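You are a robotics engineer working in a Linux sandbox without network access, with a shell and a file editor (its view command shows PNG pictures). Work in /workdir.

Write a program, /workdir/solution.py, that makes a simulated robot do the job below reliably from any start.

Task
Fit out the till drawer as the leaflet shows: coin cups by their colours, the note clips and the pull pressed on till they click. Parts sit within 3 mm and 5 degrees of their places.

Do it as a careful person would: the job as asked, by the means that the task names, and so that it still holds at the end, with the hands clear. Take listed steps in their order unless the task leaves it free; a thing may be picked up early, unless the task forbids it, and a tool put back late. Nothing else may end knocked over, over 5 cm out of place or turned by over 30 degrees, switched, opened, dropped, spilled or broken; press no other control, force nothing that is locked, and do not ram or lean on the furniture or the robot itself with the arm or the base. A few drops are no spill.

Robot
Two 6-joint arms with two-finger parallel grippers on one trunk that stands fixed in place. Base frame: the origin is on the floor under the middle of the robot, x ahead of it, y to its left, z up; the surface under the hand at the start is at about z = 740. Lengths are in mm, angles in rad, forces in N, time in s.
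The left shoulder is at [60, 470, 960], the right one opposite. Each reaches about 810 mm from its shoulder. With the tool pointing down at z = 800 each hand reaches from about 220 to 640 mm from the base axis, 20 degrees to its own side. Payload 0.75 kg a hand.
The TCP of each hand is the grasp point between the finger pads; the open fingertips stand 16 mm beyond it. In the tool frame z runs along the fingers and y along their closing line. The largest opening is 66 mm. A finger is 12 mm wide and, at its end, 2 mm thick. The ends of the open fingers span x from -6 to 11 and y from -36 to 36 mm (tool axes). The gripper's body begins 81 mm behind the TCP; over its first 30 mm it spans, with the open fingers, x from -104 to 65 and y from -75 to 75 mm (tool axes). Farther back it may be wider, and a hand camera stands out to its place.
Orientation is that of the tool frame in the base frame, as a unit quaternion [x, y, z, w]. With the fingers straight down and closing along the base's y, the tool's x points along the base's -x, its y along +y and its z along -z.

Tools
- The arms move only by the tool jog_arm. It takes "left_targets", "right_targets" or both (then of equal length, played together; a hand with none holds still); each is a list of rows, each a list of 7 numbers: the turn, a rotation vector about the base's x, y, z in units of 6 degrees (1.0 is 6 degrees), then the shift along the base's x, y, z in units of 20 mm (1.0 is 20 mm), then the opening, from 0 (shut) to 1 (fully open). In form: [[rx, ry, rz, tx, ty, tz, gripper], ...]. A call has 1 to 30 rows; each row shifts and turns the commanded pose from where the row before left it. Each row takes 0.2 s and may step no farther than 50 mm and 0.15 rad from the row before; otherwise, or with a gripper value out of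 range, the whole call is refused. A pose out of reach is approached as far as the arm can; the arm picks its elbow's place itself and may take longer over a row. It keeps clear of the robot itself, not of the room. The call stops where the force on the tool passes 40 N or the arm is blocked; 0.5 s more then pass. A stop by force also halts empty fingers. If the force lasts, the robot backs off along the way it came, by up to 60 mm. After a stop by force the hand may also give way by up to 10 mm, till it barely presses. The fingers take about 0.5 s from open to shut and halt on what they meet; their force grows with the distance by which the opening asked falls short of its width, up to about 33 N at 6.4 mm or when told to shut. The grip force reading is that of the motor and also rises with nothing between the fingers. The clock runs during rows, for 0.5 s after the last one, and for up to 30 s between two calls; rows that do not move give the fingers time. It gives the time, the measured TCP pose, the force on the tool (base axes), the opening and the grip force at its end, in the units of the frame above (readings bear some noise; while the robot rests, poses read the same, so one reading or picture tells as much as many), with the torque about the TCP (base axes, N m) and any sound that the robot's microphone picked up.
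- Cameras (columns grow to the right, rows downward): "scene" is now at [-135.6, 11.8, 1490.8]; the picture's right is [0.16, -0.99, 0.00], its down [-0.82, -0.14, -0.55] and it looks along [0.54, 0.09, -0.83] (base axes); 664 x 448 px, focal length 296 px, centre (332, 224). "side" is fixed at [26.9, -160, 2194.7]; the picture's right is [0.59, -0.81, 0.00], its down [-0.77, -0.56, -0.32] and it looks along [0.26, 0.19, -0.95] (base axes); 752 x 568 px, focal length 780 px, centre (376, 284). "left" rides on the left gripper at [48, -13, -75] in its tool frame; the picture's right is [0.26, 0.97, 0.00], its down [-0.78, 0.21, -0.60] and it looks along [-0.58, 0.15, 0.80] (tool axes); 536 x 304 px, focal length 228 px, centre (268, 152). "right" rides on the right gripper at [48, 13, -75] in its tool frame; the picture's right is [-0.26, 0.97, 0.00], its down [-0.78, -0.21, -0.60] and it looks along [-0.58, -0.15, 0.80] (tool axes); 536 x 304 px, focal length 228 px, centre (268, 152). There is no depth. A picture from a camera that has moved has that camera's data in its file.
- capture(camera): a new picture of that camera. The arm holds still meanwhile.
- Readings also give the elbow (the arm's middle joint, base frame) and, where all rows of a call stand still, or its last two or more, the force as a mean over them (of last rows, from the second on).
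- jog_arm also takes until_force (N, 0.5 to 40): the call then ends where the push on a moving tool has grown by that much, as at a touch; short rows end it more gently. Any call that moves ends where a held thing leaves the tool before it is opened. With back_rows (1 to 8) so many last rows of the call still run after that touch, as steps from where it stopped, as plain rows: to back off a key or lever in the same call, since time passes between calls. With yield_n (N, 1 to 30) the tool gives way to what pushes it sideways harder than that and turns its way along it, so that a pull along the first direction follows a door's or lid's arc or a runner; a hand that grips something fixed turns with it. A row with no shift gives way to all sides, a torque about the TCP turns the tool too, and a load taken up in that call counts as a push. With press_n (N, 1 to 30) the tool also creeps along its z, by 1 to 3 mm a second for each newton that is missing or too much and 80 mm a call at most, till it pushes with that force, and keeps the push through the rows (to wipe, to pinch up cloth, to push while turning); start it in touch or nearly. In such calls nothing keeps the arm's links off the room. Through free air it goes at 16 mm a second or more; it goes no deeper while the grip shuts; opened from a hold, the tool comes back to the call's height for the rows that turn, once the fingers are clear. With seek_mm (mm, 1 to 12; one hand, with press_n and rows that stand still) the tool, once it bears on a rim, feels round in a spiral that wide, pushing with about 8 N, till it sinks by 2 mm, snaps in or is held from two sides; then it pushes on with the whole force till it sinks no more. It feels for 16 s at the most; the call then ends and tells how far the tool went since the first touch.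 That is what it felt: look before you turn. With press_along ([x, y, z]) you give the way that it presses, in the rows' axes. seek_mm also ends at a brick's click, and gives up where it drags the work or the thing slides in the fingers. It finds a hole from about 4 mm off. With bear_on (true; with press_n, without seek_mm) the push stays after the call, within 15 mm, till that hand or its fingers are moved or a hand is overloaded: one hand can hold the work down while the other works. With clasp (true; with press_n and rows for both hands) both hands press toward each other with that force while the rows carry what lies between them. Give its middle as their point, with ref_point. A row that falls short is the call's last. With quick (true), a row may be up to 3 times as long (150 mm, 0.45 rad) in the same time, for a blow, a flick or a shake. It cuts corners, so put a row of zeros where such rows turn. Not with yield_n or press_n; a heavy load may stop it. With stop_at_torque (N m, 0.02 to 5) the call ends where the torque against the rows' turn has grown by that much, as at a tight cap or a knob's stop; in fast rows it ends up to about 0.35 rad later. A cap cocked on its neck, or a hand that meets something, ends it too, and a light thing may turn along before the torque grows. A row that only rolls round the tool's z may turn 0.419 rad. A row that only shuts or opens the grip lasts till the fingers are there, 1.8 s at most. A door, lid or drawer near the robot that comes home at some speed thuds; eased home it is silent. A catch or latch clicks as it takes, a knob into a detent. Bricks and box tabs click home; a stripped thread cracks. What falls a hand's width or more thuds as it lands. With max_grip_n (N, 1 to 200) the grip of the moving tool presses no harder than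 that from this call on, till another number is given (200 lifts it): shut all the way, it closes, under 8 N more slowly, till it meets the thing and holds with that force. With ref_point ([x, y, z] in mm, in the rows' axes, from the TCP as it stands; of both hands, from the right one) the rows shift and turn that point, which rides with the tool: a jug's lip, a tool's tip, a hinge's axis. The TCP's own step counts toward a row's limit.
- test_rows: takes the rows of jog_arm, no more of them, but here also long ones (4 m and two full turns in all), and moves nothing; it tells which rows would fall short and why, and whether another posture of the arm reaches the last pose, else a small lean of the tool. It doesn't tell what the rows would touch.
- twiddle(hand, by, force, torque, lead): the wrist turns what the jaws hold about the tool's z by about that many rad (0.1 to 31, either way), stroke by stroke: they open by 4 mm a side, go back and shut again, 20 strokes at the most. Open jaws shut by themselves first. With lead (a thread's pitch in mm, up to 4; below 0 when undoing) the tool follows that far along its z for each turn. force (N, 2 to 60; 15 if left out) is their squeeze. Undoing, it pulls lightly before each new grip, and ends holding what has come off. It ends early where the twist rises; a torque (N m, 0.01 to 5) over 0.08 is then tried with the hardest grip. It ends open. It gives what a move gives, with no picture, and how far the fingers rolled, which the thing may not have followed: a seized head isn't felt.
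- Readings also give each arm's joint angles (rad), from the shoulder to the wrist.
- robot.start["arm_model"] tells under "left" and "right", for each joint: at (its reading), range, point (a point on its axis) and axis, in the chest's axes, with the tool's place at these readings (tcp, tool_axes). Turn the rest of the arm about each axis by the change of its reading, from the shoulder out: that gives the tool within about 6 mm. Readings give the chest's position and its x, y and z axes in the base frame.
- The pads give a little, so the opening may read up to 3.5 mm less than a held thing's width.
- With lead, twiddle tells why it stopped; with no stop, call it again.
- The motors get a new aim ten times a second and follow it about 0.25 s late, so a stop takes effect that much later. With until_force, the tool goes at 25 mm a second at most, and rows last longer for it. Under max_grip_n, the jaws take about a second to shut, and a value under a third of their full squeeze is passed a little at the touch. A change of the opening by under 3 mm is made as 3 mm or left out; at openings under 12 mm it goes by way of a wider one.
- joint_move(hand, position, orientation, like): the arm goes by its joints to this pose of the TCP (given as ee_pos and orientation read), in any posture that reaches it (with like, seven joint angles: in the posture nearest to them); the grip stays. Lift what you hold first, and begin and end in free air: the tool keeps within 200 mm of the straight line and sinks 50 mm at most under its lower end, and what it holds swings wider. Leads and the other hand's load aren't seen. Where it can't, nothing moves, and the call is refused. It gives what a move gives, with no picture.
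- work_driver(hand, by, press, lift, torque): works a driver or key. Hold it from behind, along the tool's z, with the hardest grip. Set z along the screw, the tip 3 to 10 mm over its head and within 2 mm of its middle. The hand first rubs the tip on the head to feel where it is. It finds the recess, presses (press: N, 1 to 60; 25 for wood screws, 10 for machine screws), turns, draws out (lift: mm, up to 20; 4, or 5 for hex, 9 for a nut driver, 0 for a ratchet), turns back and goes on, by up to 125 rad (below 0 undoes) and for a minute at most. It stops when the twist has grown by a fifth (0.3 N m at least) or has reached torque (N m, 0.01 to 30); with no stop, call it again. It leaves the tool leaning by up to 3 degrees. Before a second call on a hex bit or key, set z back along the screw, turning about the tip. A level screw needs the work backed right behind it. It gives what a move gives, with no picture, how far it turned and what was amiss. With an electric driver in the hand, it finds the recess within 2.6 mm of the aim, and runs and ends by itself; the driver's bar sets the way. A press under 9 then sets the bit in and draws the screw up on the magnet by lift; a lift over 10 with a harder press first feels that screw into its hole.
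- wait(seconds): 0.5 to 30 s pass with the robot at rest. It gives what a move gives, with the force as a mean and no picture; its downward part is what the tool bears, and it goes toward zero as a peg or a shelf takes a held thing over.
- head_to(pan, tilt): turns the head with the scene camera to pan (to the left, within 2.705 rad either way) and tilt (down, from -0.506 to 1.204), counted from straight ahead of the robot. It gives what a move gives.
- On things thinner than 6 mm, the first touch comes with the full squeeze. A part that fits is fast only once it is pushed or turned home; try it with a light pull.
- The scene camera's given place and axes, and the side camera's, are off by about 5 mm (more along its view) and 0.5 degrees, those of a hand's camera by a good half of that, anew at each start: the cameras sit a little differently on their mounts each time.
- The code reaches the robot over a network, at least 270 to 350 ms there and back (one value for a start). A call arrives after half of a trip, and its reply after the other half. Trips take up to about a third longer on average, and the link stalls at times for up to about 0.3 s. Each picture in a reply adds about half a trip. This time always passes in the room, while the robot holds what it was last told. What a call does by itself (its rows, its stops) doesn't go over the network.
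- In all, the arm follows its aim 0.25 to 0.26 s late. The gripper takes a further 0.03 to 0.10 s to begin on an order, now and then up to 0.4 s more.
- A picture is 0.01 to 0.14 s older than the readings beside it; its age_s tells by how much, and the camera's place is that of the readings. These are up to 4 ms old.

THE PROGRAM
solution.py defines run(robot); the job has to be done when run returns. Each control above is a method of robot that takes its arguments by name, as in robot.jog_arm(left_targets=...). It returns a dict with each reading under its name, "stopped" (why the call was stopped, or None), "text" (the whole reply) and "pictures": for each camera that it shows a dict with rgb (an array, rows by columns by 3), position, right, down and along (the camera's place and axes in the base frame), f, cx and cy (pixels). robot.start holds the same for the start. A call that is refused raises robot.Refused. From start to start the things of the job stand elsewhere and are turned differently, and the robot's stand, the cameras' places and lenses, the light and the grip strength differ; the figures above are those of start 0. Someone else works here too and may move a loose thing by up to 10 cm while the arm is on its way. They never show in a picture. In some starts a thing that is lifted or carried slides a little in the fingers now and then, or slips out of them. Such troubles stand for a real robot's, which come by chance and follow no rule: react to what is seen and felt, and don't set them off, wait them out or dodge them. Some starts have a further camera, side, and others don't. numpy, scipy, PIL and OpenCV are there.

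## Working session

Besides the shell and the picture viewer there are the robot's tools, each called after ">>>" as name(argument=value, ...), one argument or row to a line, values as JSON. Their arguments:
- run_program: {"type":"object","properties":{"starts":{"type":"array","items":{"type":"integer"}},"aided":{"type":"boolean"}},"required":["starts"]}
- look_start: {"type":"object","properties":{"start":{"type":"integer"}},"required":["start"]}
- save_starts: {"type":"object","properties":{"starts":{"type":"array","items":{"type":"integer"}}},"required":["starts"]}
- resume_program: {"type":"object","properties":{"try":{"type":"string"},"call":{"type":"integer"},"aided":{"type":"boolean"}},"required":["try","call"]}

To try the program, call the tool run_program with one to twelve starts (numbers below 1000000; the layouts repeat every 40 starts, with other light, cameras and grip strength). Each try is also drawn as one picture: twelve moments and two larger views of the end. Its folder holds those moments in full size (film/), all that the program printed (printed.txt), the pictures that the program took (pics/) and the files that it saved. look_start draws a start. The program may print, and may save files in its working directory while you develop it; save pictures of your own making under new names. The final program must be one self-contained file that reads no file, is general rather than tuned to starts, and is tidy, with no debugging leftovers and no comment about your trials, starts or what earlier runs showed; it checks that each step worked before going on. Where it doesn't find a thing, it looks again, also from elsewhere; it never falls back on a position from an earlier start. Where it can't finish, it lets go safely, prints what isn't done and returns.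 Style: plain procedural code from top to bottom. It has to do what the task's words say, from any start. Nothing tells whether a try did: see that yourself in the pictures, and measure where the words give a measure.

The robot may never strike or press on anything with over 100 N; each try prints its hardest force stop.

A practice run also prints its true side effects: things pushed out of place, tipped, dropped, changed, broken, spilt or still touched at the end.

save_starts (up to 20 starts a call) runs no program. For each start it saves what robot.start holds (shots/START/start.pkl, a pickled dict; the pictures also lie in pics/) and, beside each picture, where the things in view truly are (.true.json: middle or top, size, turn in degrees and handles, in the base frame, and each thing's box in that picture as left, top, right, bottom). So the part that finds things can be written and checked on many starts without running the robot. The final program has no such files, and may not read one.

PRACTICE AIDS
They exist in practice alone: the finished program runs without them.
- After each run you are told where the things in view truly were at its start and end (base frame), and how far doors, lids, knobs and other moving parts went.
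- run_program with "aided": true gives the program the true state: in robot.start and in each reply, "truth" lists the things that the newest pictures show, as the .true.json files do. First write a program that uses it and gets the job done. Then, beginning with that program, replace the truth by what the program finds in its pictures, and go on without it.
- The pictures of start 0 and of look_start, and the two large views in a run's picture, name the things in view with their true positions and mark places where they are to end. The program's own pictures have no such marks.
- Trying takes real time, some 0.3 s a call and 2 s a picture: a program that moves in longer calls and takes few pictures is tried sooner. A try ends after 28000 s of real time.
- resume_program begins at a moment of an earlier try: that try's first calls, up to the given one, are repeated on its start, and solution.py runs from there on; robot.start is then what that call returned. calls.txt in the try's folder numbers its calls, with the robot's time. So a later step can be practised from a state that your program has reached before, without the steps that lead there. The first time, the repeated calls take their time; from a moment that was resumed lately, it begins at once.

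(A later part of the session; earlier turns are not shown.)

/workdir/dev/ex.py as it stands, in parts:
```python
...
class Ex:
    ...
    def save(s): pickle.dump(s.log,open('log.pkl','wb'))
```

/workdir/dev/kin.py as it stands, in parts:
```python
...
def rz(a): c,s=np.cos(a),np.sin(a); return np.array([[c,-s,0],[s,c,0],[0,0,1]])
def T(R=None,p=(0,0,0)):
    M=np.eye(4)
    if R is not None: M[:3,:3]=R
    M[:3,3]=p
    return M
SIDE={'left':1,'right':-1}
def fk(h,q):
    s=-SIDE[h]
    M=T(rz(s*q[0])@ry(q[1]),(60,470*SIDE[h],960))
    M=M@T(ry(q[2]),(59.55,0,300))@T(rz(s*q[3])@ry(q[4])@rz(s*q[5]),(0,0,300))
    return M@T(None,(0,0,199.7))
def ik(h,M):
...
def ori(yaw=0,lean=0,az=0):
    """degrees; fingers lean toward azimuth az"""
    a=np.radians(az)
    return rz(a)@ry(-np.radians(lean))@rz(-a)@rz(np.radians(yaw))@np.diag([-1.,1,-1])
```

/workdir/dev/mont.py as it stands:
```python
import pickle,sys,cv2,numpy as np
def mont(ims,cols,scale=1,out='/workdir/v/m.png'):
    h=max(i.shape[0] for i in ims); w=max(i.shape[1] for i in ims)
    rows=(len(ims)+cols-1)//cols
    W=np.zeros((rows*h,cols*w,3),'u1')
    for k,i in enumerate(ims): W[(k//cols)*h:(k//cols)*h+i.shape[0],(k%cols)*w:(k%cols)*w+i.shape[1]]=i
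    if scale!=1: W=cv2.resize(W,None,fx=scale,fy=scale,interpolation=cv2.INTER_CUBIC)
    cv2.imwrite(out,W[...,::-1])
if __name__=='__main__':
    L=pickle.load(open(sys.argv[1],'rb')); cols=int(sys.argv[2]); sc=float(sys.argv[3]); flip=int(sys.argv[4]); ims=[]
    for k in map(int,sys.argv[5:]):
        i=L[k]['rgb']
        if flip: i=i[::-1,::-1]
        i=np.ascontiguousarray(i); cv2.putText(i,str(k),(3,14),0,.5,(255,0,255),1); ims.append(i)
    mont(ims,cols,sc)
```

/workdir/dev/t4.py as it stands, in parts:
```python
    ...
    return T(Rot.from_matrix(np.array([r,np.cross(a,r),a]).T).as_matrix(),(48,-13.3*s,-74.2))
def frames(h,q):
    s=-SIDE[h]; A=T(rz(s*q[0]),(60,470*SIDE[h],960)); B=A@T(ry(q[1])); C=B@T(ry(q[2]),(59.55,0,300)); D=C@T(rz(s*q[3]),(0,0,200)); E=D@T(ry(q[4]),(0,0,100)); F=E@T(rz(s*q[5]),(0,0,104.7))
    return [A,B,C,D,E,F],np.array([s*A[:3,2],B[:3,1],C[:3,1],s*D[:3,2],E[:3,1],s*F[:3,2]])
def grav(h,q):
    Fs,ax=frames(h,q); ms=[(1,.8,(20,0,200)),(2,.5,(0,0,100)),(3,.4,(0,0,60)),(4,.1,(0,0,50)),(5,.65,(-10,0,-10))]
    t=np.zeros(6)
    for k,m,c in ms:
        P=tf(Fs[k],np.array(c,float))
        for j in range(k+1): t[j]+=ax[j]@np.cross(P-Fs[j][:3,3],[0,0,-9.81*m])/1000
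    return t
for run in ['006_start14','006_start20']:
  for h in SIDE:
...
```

```bash
cd /workdir/dev; cat ../runs/007*/printed.txt; cat > t5.py <<'E'
from kin import *
import pickle,glob
np.set_printoptions(precision=2,suppress=True,linewidth=170)
def J6(h,q):
    M=fk(h,q); J=[]
    for j in range(6):
        d=q.copy(); d[j]+=1e-5; N=fk(h,d); J.append(np.r_[(N-M)[:3,3]/1000,Rot.from_matrix(N[:3,:3]@M[:3,:3].T).as_rotvec()]/1e-5)
    return np.array(J).T
for f in sorted(glob.glob('../runs/007*/fr.pkl')):
    L=pickle.load(open(f,'rb'))
    for h in SIDE:
        U=[l for l in L if l['h']==h]; g=lambda k:np.array([l[k] for l in U])
        e=(g('c1')-g('q1'))*1000; mv=(g('q1')-g('q0'))*1000; late=(g('q2')-g('q1'))[::3]*1000
        tau=np.array([J6(h,l['q2']).T@l['F'] for l in U]); e2=(g('c1')-g('q2'))
        print(f[8:19],h,'late',late.std(0),'Kp',np.array([np.polyfit(e2[:,j],tau[:,j],1)[0] for j in range(6)]), 'icpt',np.array([np.polyfit(e2[:,j],tau[:,j],1)[1] for j in range(6)]))
        for nm,lo,hi in[('big',40,9e9),('small',1.5,15)]:
            st=lambda s:np.array([[e[(mv[:,j]*s>lo)&(mv[:,j]*s<hi),j].mean(),e[(mv[:,j]*s>lo)&(mv[:,j]*s<hi),j].std()] for j in range(6)]).T
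            a,b=st(1),st(-1); print('   ',nm,'band',(a[0]-b[0])/2,'bias',(a[0]+b[0])/2,'sd',(a[1]+b[1])/2)
print([(l['size'],round(l['t'],1)) for l in U[:12]])
E
python3 t5.py
```

```text
1798978712.9118476 181.57046794891357
1798978712.8610888 181.50874853134155
1798978713.853002 186.13936758041382
1798978712.7425573 181.21268773078918
007_start3/ left late [0.56 1.28 1.71 1.21 1.7  1.51] Kp [ -21.52   -1.59 -156.57    3.53   43.8    -7.24] icpt [ 0.01  0.19 -1.02 -0.04  0.11  0.  ]
    big band [ 4.08 10.89 10.04  3.77  4.59  7.73] bias [  0.77 -15.86  -7.08   2.89  -1.15   0.99] sd [2.34 5.17 3.18 3.31 3.73 3.28]
    small band [ 4.28 10.56  6.66  2.24  0.85  5.38] bias [  0.08 -19.6   -8.53   1.9   -0.65   0.44] sd [2.48 4.81 4.52 3.2  4.12 4.18]
007_start3/ right late [0.72 0.72 1.25 1.32 1.08 1.17] Kp [ -16.22   -2.56 -154.89   -7.      1.81   -6.49] icpt [ 0.01  0.15 -1.59 -0.03 -0.2   0.01]
    big band [4.57 9.52 8.65 4.18 2.84 4.96] bias [ -0.12 -14.17  -9.01  -0.53   2.08   0.2 ] sd [2.46 5.42 3.83 3.   4.29 3.18]
    small band [4.68 9.04 6.52 2.01 0.52 4.52] bias [  0.14 -13.94 -10.98  -0.93   2.82   0.68] sd [1.94 5.29 5.26 3.38 3.44 3.91]
007_start4/ left late [0.72 1.25 1.49 1.46 1.79 1.59] Kp [ -22.7    -4.8  -139.66    3.68   41.26   -4.6 ] icpt [-0.04  0.08 -0.96 -0.04  0.06 -0.  ]
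    big band [ 5.31 10.4   9.39  3.93  5.61  6.85] bias [ -0.37 -15.58  -7.25   2.72  -1.31  -0.13] sd [2.08 5.27 3.2  3.07 3.41 2.81]
    small band [ 5.46 10.33  6.86  2.15  0.68  4.42] bias [ -0.04 -16.28  -7.64   1.95   0.52  -0.22] sd [2.35 4.39 3.51 4.01 3.61 3.28]
007_start4/ right late [0.46 1.   1.28 1.7  1.62 1.3 ] Kp [ -22.79    1.86 -141.58   -5.64    4.37   -7.5 ] icpt [ 0.07  0.21 -1.52 -0.01 -0.18  0.  ]
    big band [5.71 9.1  8.3  4.64 3.73 7.32] bias [ -0.8  -13.09 -10.68  -0.88   2.9   -0.1 ] sd [2.8  5.6  3.23 2.5  3.8  3.95]
    small band [5.73 6.83 6.95 1.61 0.73 4.88] bias [ -0.8  -12.87 -11.97  -1.03   2.47   0.24] sd [1.52 6.62 3.79 2.34 3.41 3.12]
007_start5/ left late [0.36 1.4  1.57 1.17 1.85 2.09] Kp [ -24.67   -0.98 -150.49    7.14   28.81   -5.25] icpt [-0.    0.21 -0.97 -0.06  0.09 -0.  ]
    big band [ 4.78 10.25 10.22  4.06  4.86  6.44] bias [ -0.44 -14.92  -8.08   2.96  -0.66  -0.71] sd [1.39 4.53 2.95 2.71 3.43 3.37]
    small band [3.37 7.17 8.05 2.31 0.16 3.23] bias [ -0.71 -15.83  -6.63   3.47  -0.14   0.02] sd [2.88 7.47 3.66 4.28 4.43 4.49]
007_start5/ right late [0.   1.31 1.44 1.43 1.4  1.11] Kp [ -17.88    1.08 -145.55   -0.47   -8.77   -8.  ] icpt [ 0.03  0.16 -1.59 -0.04 -0.21  0.  ]
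    big band [ 5.89  9.88 10.06  4.32  3.55  6.44] bias [ -0.22 -12.95 -10.77  -0.38   2.3    0.49] sd [2.01 5.24 3.22 2.66 3.84 3.11]
    small band [6.22 6.91 5.57 1.76 1.61 3.6 ] bias [ -0.05 -14.65  -9.77  -1.01   2.16   0.25] sd [1.74 7.39 5.97 2.36 3.49 3.3 ]
007_start7/ left late [0.46 1.16 2.17 1.59 1.87 1.68] Kp [ -26.98   -4.71 -153.73    4.8    -0.17   -6.06] icpt [ 0.01  0.11 -0.98 -0.03  0.05 -0.  ]
    big band [6.19 9.93 8.72 3.6  4.25 5.92] bias [ -0.85 -15.11  -7.02   2.47  -1.9   -0.77] sd [2.62 5.18 3.16 3.24 3.04 4.52]
    small band [5.61 8.74 5.19 1.62 1.01 3.7 ] bias [ -0.05 -15.32  -7.92   2.15  -0.61  -1.06] sd [2.71 5.41 4.44 3.78 4.38 3.84]
007_start7/ right late [0.61 1.24 1.63 1.51 1.2  1.3 ] Kp [ -18.28    0.93 -148.84  -13.98   12.34   -5.43] icpt [ 0.03  0.18 -1.61 -0.06 -0.21  0.  ]
    big band [5.09 9.33 9.7  3.7  2.63 5.09] bias [  0.05 -13.64 -11.38  -2.18   3.15   0.13] sd [2.83 5.24 4.78 2.69 3.79 4.05]
    small band [4.5  7.02 5.69 1.19 0.33 3.19] bias [  0.23 -12.91 -11.28  -1.72   2.65   1.16] sd [2.26 6.45 4.92 3.04 2.54 3.15]
[(150, 2.4), (30, 1.4), (5, 1.1), (2, 1.0), (2, 1.1), (10, 1.1), (150, 2.4), (30, 1.5), (5, 1.1), (2, 1.0), (2, 1.0), (10, 1.1)]
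```

```bash
cd /workdir/dev; cat > t6.py <<'E'
from kin import *
import pickle,glob,cv2
np.set_printoptions(precision=2,suppress=True,linewidth=170)
exec(open('t4.py').read().split('def frames')[1].join(['def frames','']).split('for run in')[0].replace('tf(Fs[k],np.array(c,float))','(Fs[k]@np.r_[c,1])[:3]'))
im=np.full((900,1800,3),255,'u1')
for fi,f in enumerate(sorted(glob.glob('../runs/007*/fr.pkl'))):
    L=pickle.load(open(f,'rb'))
    for h in SIDE:
        U=[l for l in L if l['h']==h]; g=lambda k:np.array([l[k] for l in U])
        e=(g('c1')-g('q1'))*1000; mv=(g('q1')-g('q0'))*1000; late=(g('q2')-g('q1'))*1000
        G=np.array([grav(h,q) for q in g('q1')]); out=[]
        for j in range(6):
            m=np.abs(mv[:,j])>15; s=np.sign(mv[:,j]); A=np.c_[s,np.ones(len(s)),G[:,j]][m]
            x=np.linalg.lstsq(A,e[m,j],rcond=None)[0]; w=m&(np.arange(len(m))%3==0)
            out.append([*x,(A@x-e[m,j]).std(),(late[w,j]*s[w]).mean()])
            r=e[:,j]-x[1]-x[2]*G[:,j]
            if h=='right':
              for a,b in zip(mv[:,j],r): cv2.circle(im,(int(300+600*(j%3)+45*np.arcsinh(a)),int(225+450*(j//3)-10*b)),2,[(255,0,0),(0,150,0),(0,0,255),(0,0,0)][fi],-1)
        if fi<2: print(h); print(np.array(out).T)
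for k in range(2): cv2.line(im,(0,225+450*k),(1800,225+450*k),(150,150,150))
cv2.imwrite('../v/m.png',cv2.resize(im,None,fx=.8,fy=.8,interpolation=cv2.INTER_AREA))
E
python3 t6.py
```

```text
left
[[  4.18  11.15  10.13   3.15   2.97   7.12]
 [  0.35  -3.36   3.86   0.29  -2.59   0.85]
 [  0.    -2.22  -3.28 -16.56 -12.54 -38.99]
 [  2.36   3.37   3.11   2.6    3.58   3.37]
 [  0.13   1.28   1.72   0.94   1.68   1.15]]
right
[[  4.63  10.9    8.62   3.06   2.84   5.12]
 [ -0.18   1.06  -2.35  -0.71   1.08   0.32]
 [  0.    -2.79  -2.24 -11.86  -8.26 -10.09]
 [  2.51   2.85   3.47   2.35   3.73   3.47]
 [  0.11   0.61   0.5    1.21   0.55   0.78]]
left
[[  5.22  11.47   9.24   2.97   4.32   6.73]
 [ -0.62   0.56  -4.92  -0.43  -2.22  -1.19]
 [  0.    -2.75  -0.81 -19.12 -10.74  14.01]
 [  2.08   3.13   2.98   2.76   3.24   3.64]
 [  0.35   1.11   1.28   0.89   1.67   1.44]]
right
[[  5.85  10.65   8.08   3.51   2.97   7.04]
 [ -0.86   1.41  -0.91  -0.52   1.27  -0.42]
 [  0.    -2.64  -3.05 -12.45 -11.97 -57.45]
 [  2.73   3.35   3.12   1.67   3.16   3.69]
 [  0.22   0.72   1.22   1.67   1.26   1.11]]
```

View /workdir/v/m.png

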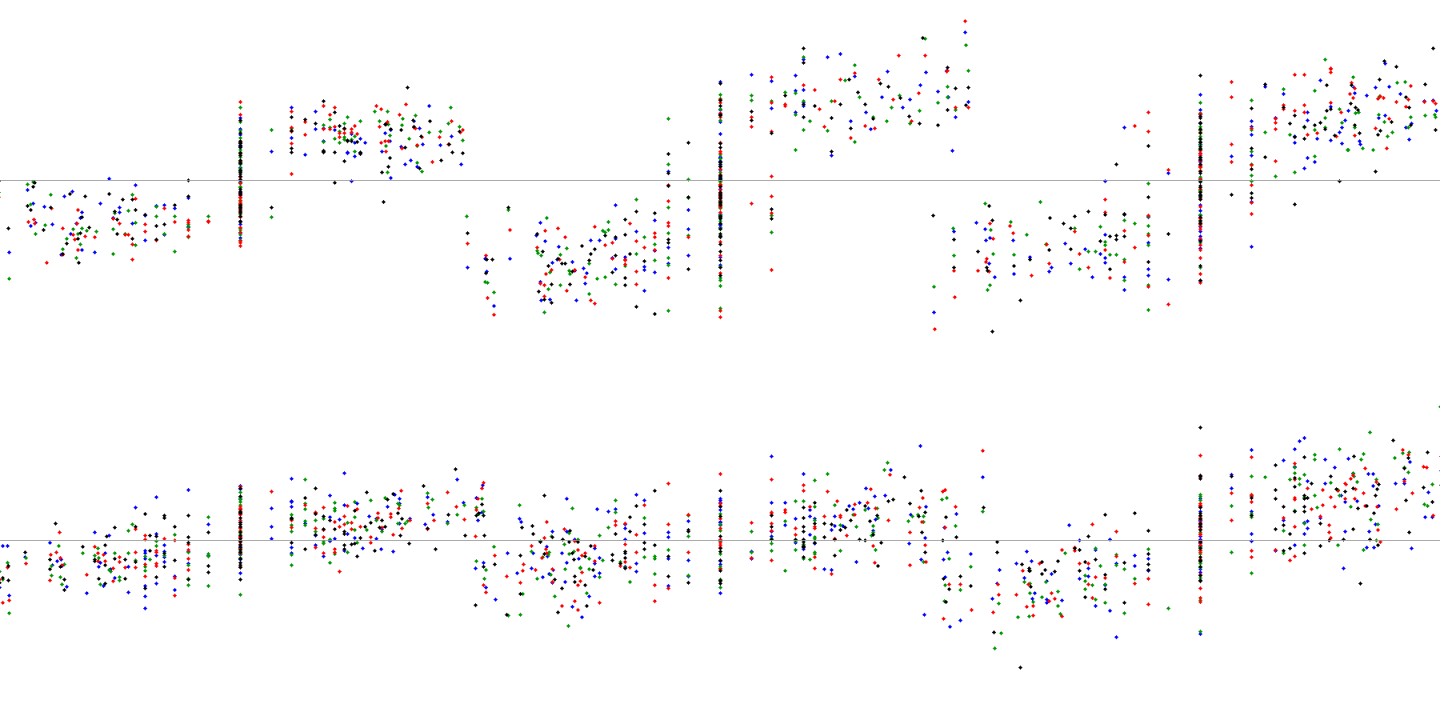

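```bash
cd /workdir/dev; cat > t7.py <<'E'
exec(open('t6.py').read().split('im=np.full')[0])
for fi,f in enumerate(sorted(glob.glob('../runs/007*/fr.pkl'))[:3]):
    L=pickle.load(open(f,'rb'))
    for h in SIDE:
        U=[l for l in L if l['h']==h]; g=lambda k:np.array([l[k] for l in U])
        e=(g('c1')-g('q2'))*1000; mv=(g('q2')-g('q0'))*1000
        G=np.array([grav(h,q) for q in g('q1')]); out=[]
        for j in range(6):
            m=np.abs(mv[:,j])>2.5; s=np.sign(mv[:,j]); A=np.c_[s,np.ones(len(s)),G[:,j]]
            x=np.linalg.lstsq(A[m],e[m,j],rcond=None)[0]; r=e[:,j]-A@x
            pr=m[1:]&m[:-1]&(np.abs(mv[1:,j])<25); same=s[1:]==s[:-1]
            q=g('q2')[m,j]; best=[]
            for nm,ww in[('add',np.ones(m.sum())),('mul',s[m])]:
              k=np.arange(1,700,.25); P=np.abs(np.exp(1j*np.outer(k,q))@(r[m]*ww))**2/m.sum()/r[m].var(); best+=[k[P.argmax()],P.max()]
            out.append([r[m].std(),np.diff(r)[pr&same].std(),np.diff(r)[pr&~same].std(),*best])
        print(h); print(np.array(out).T)
E
python3 t7.py
```

```text
left
[[  2.15   3.3    3.44   2.52   3.43   3.5 ]
 [  1.93   3.     4.98   2.95   4.31   4.56]
 [  1.54   0.     2.96   3.38   5.07   3.35]
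 [401.75 442.   110.25 276.25 646.5   86.75]
 [  5.89   5.76   4.59   6.93   5.65   6.5 ]
 [612.75   4.25 635.25  56.75 134.5  533.5 ]
 [  8.1   13.64   5.72   7.09   6.26   7.29]]
right
[[  2.24   3.06   3.9    2.66   3.72   3.7 ]
 [  3.08   2.95   6.01   4.33   4.15   4.85]
 [  1.95   3.15   2.54   4.2    5.24   6.23]
 [312.75 317.75  44.   139.5   33.75 143.  ]
 [  5.57   4.66   6.8    5.22   5.45   7.86]
 [609.     3.5  601.5  550.   185.25  65.5 ]
 [  7.44  11.04   7.34   5.64   5.47   5.4 ]]
left
[[  1.91   3.39   3.44   3.38   3.83   4.08]
 [  2.01   4.01   4.2    4.56   4.28   5.12]
 [  3.63   0.     4.12   3.04   7.32   6.51]
 [306.25 429.5  524.75 513.25 165.25 224.  ]
 [  5.22   7.95   6.2    4.29   6.43   6.93]
 [183.     4.25  14.25 122.    92.25   3.5 ]
 [  6.32  12.79   5.95   5.34   5.11   9.93]]
right
[[  2.36   3.27   3.03   2.14   3.29   3.54]
 [  2.68   2.71   3.45   2.78   3.93   4.1 ]
 [  0.78   6.42   2.74   2.44   2.01   5.14]
 [635.5  694.   335.75  64.25 220.75 159.25]
 [  8.56   5.52  11.15   5.54   8.09   4.54]
 [ 21.75   3.   554.   292.   544.25 597.75]
 [  5.34   9.81   4.92   5.27   3.53   5.13]]
left
[[  2.2    3.54   3.48   2.93   3.97   3.89]
 [  3.41   4.26   4.9    3.57   5.79   4.14]
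 [  1.35   5.69   3.74   2.49   5.64   9.51]
 [ 45.   604.75 279.5   88.25 550.75 386.5 ]
 [  5.84   6.32   5.4    4.74   7.78   6.88]
 [182.25   4.25 278.75 229.25 569.25 443.  ]
 [  6.05  13.14   6.98   7.03   4.96   5.29]]
right
[[  1.83   3.2    3.59   2.01   3.11   3.27]
 [  2.52   1.43   6.05   2.94   2.62   5.23]
 [  4.25   4.37   3.4    2.94   2.99   4.59]
 [356.75 641.    36.5  128.   186.25  64.25]
 [  4.48   5.25   5.22   5.21   4.84   6.77]
 [175.25   3.25 337.5  636.25 552.75 457.25]
 [  4.81  13.27   6.91   7.96   6.71   7.53]]
```

```bash
cd /workdir; cat >> dev/ex.py <<'E'
class Jx:
    def __init__(s,robot): s.robot=robot; s.cmd={}; s.r=robot.start; s.g={h:1. for h in SIDE}; s.log=[]
    def jm(s,h,M):
        s.cmd[h]=ik(h,M)[0]; s.r=s.robot.joint_move(hand=h,position=M[:3,3].tolist(),orientation=Rot.from_matrix(M[:3,:3]).as_quat().tolist())
    def play(s,h,qs,g=None,**kw):
        if g is not None: s.g[h]=g
        Ms=[fk(h,q) for q in [s.cmd[h]]+list(qs)]
        R=[list(np.degrees(Rot.from_matrix(b[:3,:3]@a[:3,:3].T).as_rotvec())/6)+list((b-a)[:3,3]/20)+[s.g[h]] for a,b in zip(Ms,Ms[1:])]
        s.r=s.robot.jog_arm(**{h+'_targets':R},**kw); s.cmd[h]=np.array(qs[-1]); return s.Q(h)
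    def Q(s,h): return np.delete(s.r[h+'_joint angles'],2)
    def to(s,h,p,R,g=None):
        q=ik(h,T(R,p))[0]; c=s.cmd[h]
        for n in range(1,60):
            Ms=[fk(h,c+(q-c)*i/n) for i in range(n+1)]
            if all(np.linalg.norm((b-a)[:3,3])<45 and Rot.from_matrix(b[:3,:3]@a[:3,:3].T).magnitude()<.14 for a,b in zip(Ms,Ms[1:])): break
        qs=[c+(q-c)*i/n for i in range(1,n+1)]
        for k in range(0,n,30): s.play(h,qs[k:k+30],g)
        if s.r['stopped'] or any('reach' in k for k in s.r): print('!!',p,s.r['stopped'],[s.r[k][-70:] for k in s.r if 'reach' in k])
    snap=Ex.snap; save=Ex.save
E
cat > solution.py <<'E'
import sys; sys.path.insert(0,'/workdir/dev')
from ex import *
def run(robot):
    e=Jx(robot); f=open('out.txt','w')
    def P(*a): print(*a,file=f,flush=True)
    B=[t for t in robot.start['truth'] if 'box' in t['name']][0]
    if B['centre'][0]>500:
        h='right'; e.jm(h,T(ori(0),[430,-200,900])); c=e.cmd[h].copy(); d=np.array([1,1,-1,1,1,1])*.04
        for name,prof in [('fast',[1]),('slow',[.5,.75,.85,.9,.94,.97,.99,1]),('fast+still',[1,1,1,1,1]),('dither',[1.3,1.3,.75,.75,1.2,1.2,.85,.85,1.1,1.1,.95,1])]:
            E=[]
            for k in range(6):
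                e.play(h,[c-d]); q=e.play(h,[c-d+d*x for x in prof]); E.append(np.r_[(c-q)*1000,np.array(e.r[h+'_ee_pos'])-fk(h,c)[:3,3]])
            P(name); P(np.array(E).round(1))
        for j in range(6):
            o=[]
            for k in range(14):
                c=c+np.eye(6)[j]*.0015*(1 if k else 15); e.play(h,[c]); p=e.snap(h) if 0 else None
                o.append(round((c-e.Q(h))[j]*1000,1))
            P(j,np.array(o))
        return
    Bx=T(rz(np.radians(B['yaw'])),np.array(B['centre'])-[0,0,27]); y0=B['yaw']+90
    def v(h,p,R,tag,M=np.eye(4)):
        e.to(h,(M@np.r_[p,1])[:3],R); e.snap(h,tag)
    h='right'; e.jm(h,T(ori(y0),(Bx@[0,0,150,1])[:3]))
    v(h,[-95,-45,40],ori(y0+90),'box',Bx); v(h,[-100,-80,36],ori(y0+90,25,y0+90),'box',Bx); v(h,[-146,-90,78],ori(y0+90),'box',Bx); v(h,[-170,-90,78],ori(y0+70),'box',Bx)
    v(h,[0,0,120],ori(y0+20),'box',Bx); v(h,[60,60,35],ori(y0),'box',Bx); v(h,[60,115,66],ori(y0),'box',Bx); v(h,[60,60,35],ori(y0,25,y0),'box',Bx)
    v(h,[100,-50,120],ori(y0-70),'box',Bx); v(h,[100,-50,40],ori(y0-70),'box',Bx); v(h,[110,-20,100],ori(y0-70),'front',Bx); v(h,[190,20,85],ori(y0-70),'front',Bx)
    for p,R in [([330,-370,830],ori(0)),([300,-390,800],ori(60)),([400,-420,795],ori(84)),([400,-530,800],ori(84)),([270,-560,790],ori(84,20,84)),([420,-570,790],ori(84,20,84)),([490,-480,840],ori(84)),([490,-470,775],ori(84,25,84)),([490,-470,840],ori(84))]: v(h,p,R,'rack')
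    e.to(h,[260,-74,850],ori(9))
    for p,R in [([240,-74,775],ori(9)),([250,-100,778],ori(40)),([250,-60,778],ori(-30)),([250,-74,830],ori(9)),([270,-74,830],ori(190)),([262,-74,790],ori(190))]: v(h,p,R,'pull')
    e.to(h,[300,-300,950],ori(90))
    h='left'; e.jm(h,T(ori(0),[380,330,880]))
    for p,R in [([380,330,850],ori(0)),([300,310,805],ori(0)),([290,400,790],ori(-90,20,-90)),([290,400,775],ori(-90,35,-90)),([330,470,850],ori(-20)),([440,440,785],ori(-60,20,-60)),([500,440,850],ori(-60))]: v(h,p,R,'cups')
    for p,R in [([600,380,780],ori(0,15,0)),([600,380,775],ori(-50,10,-50)),([620,370,775],ori(-100)),([630,360,775],ori(-150)),([600,370,800],ori(40))]: v(h,p,R,'clips')
    e.save()
E
```

```text
(no output)
```

>>> run_program(
  starts=[3,61],
  aided=true,
)

```text
start 3: the program ran to its end; ended at 161 s after 133 calls; force stops 0; side effects: none; picture: runs/008_start3/film.png
truly, at the start (base frame, mm): till drawer box middle [554.0, 2.0, 767.0], turned -96.0 degrees; long divider middle [448.0, -268.0, 757.0], turned 0.0 degrees; long divider middle [448.0, -306.0, 757.0], turned 0.0 degrees; short divider middle [448.0, -344.0, 757.0], turned 0.0 degrees; short divider middle [447.0, -382.0, 757.0], turned 0.0 degrees; short divider middle [447.0, -420.0, 757.0], turned 0.0 degrees; oak front middle [448.0, -225.0, 767.0], turned 180.0 degrees; coin cup middle [397.0, 356.0, 760.0], turned -71.0 degrees; coin cup middle [391.0, 446.0, 760.0], turned 165.0 degrees; coin cup middle [440.0, 203.0, 760.0], turned -94.0 degrees; coin cup middle [310.0, 312.0, 760.0], turned -79.0 degrees; coin cup middle [398.0, 516.0, 760.0], turned -101.0 degrees; coin cup middle [316.0, 421.0, 760.0], turned -135.0 degrees; coin cup middle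 [308.0, 136.0, 760.0], turned -145.0 degrees; coin cup middle [389.0, 283.0, 760.0], turned -118.0 degrees; brass pull middle [303.0, -11.0, 748.0], turned -84.0 degrees
truly, at the end (base frame, mm): till drawer box middle [554.0, 2.0, 767.0], turned -96.0 degrees; long divider middle [448.0, -268.0, 757.0], turned 0.0 degrees; long divider middle [448.0, -306.0, 757.0], turned 0.0 degrees; short divider middle [448.0, -344.0, 757.0], turned 0.0 degrees; short divider middle [447.0, -382.0, 757.0], turned 0.0 degrees; short divider middle [447.0, -420.0, 757.0], turned 0.0 degrees; oak front middle [448.0, -225.0, 767.0], turned 180.0 degrees; coin cup middle [397.0, 356.0, 760.0], turned -71.0 degrees; coin cup middle [391.0, 446.0, 760.0], turned 165.0 degrees; coin cup middle [440.0, 203.0, 760.0], turned -94.0 degrees; coin cup middle [310.0, 312.0, 760.0], turned -79.0 degrees; coin cup middle [398.0, 516.0, 760.0], turned -101.0 degrees; coin cup middle [316.0, 421.0, 760.0], turned -135.0 degrees; coin cup middle [308.0, 136.0, 760.0], turned -145.0 degrees; coin cup middle [389.0, 283.0, 760.0], turned -118.0 degrees; brass pull middle [303.0, -11.0, 748.0], turned -84.0 degrees

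start 61: the program ran to its end; ended at 112 s after 82 calls; force stops 0; side effects: none; picture: runs/008_start61/film.png
truly, at the start (base frame, mm): till drawer box middle [401.0, -113.0, 767.0], turned -101.0 degrees; long divider middle [353.0, -359.0, 757.0], turned -6.0 degrees; long divider middle [349.0, -397.0, 757.0], turned -6.0 degrees; short divider middle [345.0, -435.0, 757.0], turned -6.0 degrees; short divider middle [341.0, -473.0, 757.0], turned -6.0 degrees; short divider middle [337.0, -511.0, 757.0], turned -6.0 degrees; oak front middle [357.0, -317.0, 767.0], turned 174.0 degrees; coin cup middle [371.0, 251.0, 760.0], turned -77.0 degrees; coin cup middle [365.0, 319.0, 760.0], turned -102.0 degrees; coin cup middle [485.0, 107.0, 760.0], turned -16.0 degrees; coin cup middle [288.0, 195.0, 760.0], turned -127.0 degrees; coin cup middle [450.0, 385.0, 760.0], turned -89.0 degrees; coin cup middle [286.0, 307.0, 760.0], turned -70.0 degrees; coin cup middle [252.0, 119.0, 760.0], turned -68.0 degrees; coin cup middle [381.0, 139.0, 760.0], turned -82.0 degrees; brass pull middle [233.0, -74.0, 748.0], turned -81.0 degrees
truly, at the end (base frame, mm): till drawer box middle [402.0, -98.0, 767.0], turned -99.0 degrees; long divider middle [353.0, -359.0, 757.0], turned -6.0 degrees; long divider middle [349.0, -397.0, 757.0], turned -6.0 degrees; short divider middle [345.0, -435.0, 757.0], turned -6.0 degrees; short divider middle [341.0, -473.0, 757.0], turned -6.0 degrees; short divider middle [337.0, -511.0, 757.0], turned -6.0 degrees; oak front middle [357.0, -317.0, 767.0], turned 174.0 degrees; coin cup middle [371.0, 251.0, 760.0], turned -77.0 degrees; coin cup middle [365.0, 319.0, 760.0], turned -102.0 degrees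; coin cup middle [485.0, 107.0, 760.0], turned -16.0 degrees; coin cup middle [288.0, 195.0, 760.0], turned -127.0 degrees; coin cup middle [450.0, 385.0, 760.0], turned -89.0 degrees; coin cup middle [286.0, 307.0, 760.0], turned -70.0 degrees; coin cup middle [252.0, 119.0, 760.0], turned -68.0 degrees; coin cup middle [381.0, 139.0, 760.0], turned -82.0 degrees; brass pull middle [229.0, -112.0, 748.0], turned -72.0 degrees
```

```bash
cd /workdir; cat runs/008_start3/out.txt; cat runs/008_start61/printed.txt; python3 dev/mont.py runs/008_start61/log.pkl 3 1.2 1 0 1 2 3 5 6 9 11 13 14 16 19 21 22 26 29 30 32
```

```text
fast
[[  2.4  -4.1 -19.3   0.    3.    7.4  -4.   -4.2  -7.2]
 [  3.4  -1.1 -23.3   0.    3.   12.4  -3.9  -5.5  -6.8]
 [  5.4  -2.1 -24.3   0.    4.   14.4  -3.7  -6.2  -7.8]
 [  3.4  -6.1 -19.3  -2.    1.   12.4  -3.8  -4.9  -7.8]
 [ -3.6  -6.1 -21.3   9.    4.    0.4  -4.9  -3.4  -8.6]
 [  0.4  -6.1 -19.3   5.    6.    3.4  -3.9  -3.9  -8.6]]
slow
[[  5.4  -6.1 -19.3  -2.    3.    3.4  -3.1  -5.4  -8.1]
 [  5.4  -9.1 -16.3   0.   -1.    5.4  -3.1  -5.   -8.6]
 [  5.4  -4.1 -23.3   3.   10.    5.4  -2.6  -5.7  -8.6]
 [  7.4  -4.1 -23.3  -2.    4.    5.4  -3.1  -6.4  -8.2]
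 [  5.4  -9.1 -14.3   3.    1.    3.4  -2.2  -5.4  -7.8]
 [  3.4  -6.1 -19.3   5.    6.    7.4  -2.5  -5.3  -8.1]]
fast+still
[[  2.4  -2.1 -30.3   0.   10.    7.4  -5.2  -5.4  -9.2]
 [  2.4  -8.1 -17.3   2.   -3.    3.4  -4.2  -4.7  -8.5]
 [  2.4  -4.1 -21.3   2.    3.    5.4  -4.2  -5.2  -8.1]
 [  2.4  -9.1 -12.3   5.   -3.    3.4  -2.8  -4.7  -8. ]
 [  2.4  -8.1 -17.3   2.    1.    5.4  -3.6  -4.4  -8.1]
 [  2.4  -4.1 -24.3   2.    6.    2.4  -5.   -4.7  -9. ]]
dither
[[  0.4 -13.1  -9.3   2.   -1.    0.4  -2.7  -2.7  -8.4]
 [  2.4 -13.1 -14.3   0.    1.    0.4  -3.5  -3.8  -9.6]
 [  0.4 -20.1  -5.3   0.   -4.   -1.6  -2.9  -2.6 -10.5]
 [  2.4 -22.1  -2.3  -2.    3.    0.4  -0.8  -1.3 -10.3]
 [  0.4 -22.1  -5.3   2.   -4.   -3.6  -2.9  -2.8 -11.1]
 [  0.4 -18.1  -7.3   2.    3.    0.4  -2.1  -2.3 -10.2]]
0 [4.9 6.4 4.9 4.4 5.9 6.4 5.9 7.4 4.9 5.4 6.9 8.4 9.9 9.4]
1 [ -2.6  -3.1 -10.6  -9.1  -8.6  -9.1  -9.6  -9.1  -7.6  -6.1  -4.6  -3.1  -7.6  -7.1]
2 [ -7.8  -7.3  -9.8 -10.3  -9.8 -10.3 -10.8  -9.3  -7.8 -11.3  -9.8  -8.3  -6.8  -5.3]
3 [ 3.5 -2.  -0.5  1.   2.5  4.  -5.5 -4.  -2.5 -1.   0.5  2.   3.5  5. ]
4 [11.5 13.   7.5  5.   6.5  8.   9.5 11.  12.5 14.  15.5  2.   8.5 10. ]
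5 [18.9  8.4  9.9 11.4 12.9 14.4 13.9  9.4 10.9 12.4  7.9  8.4  9.9 11.4]
```

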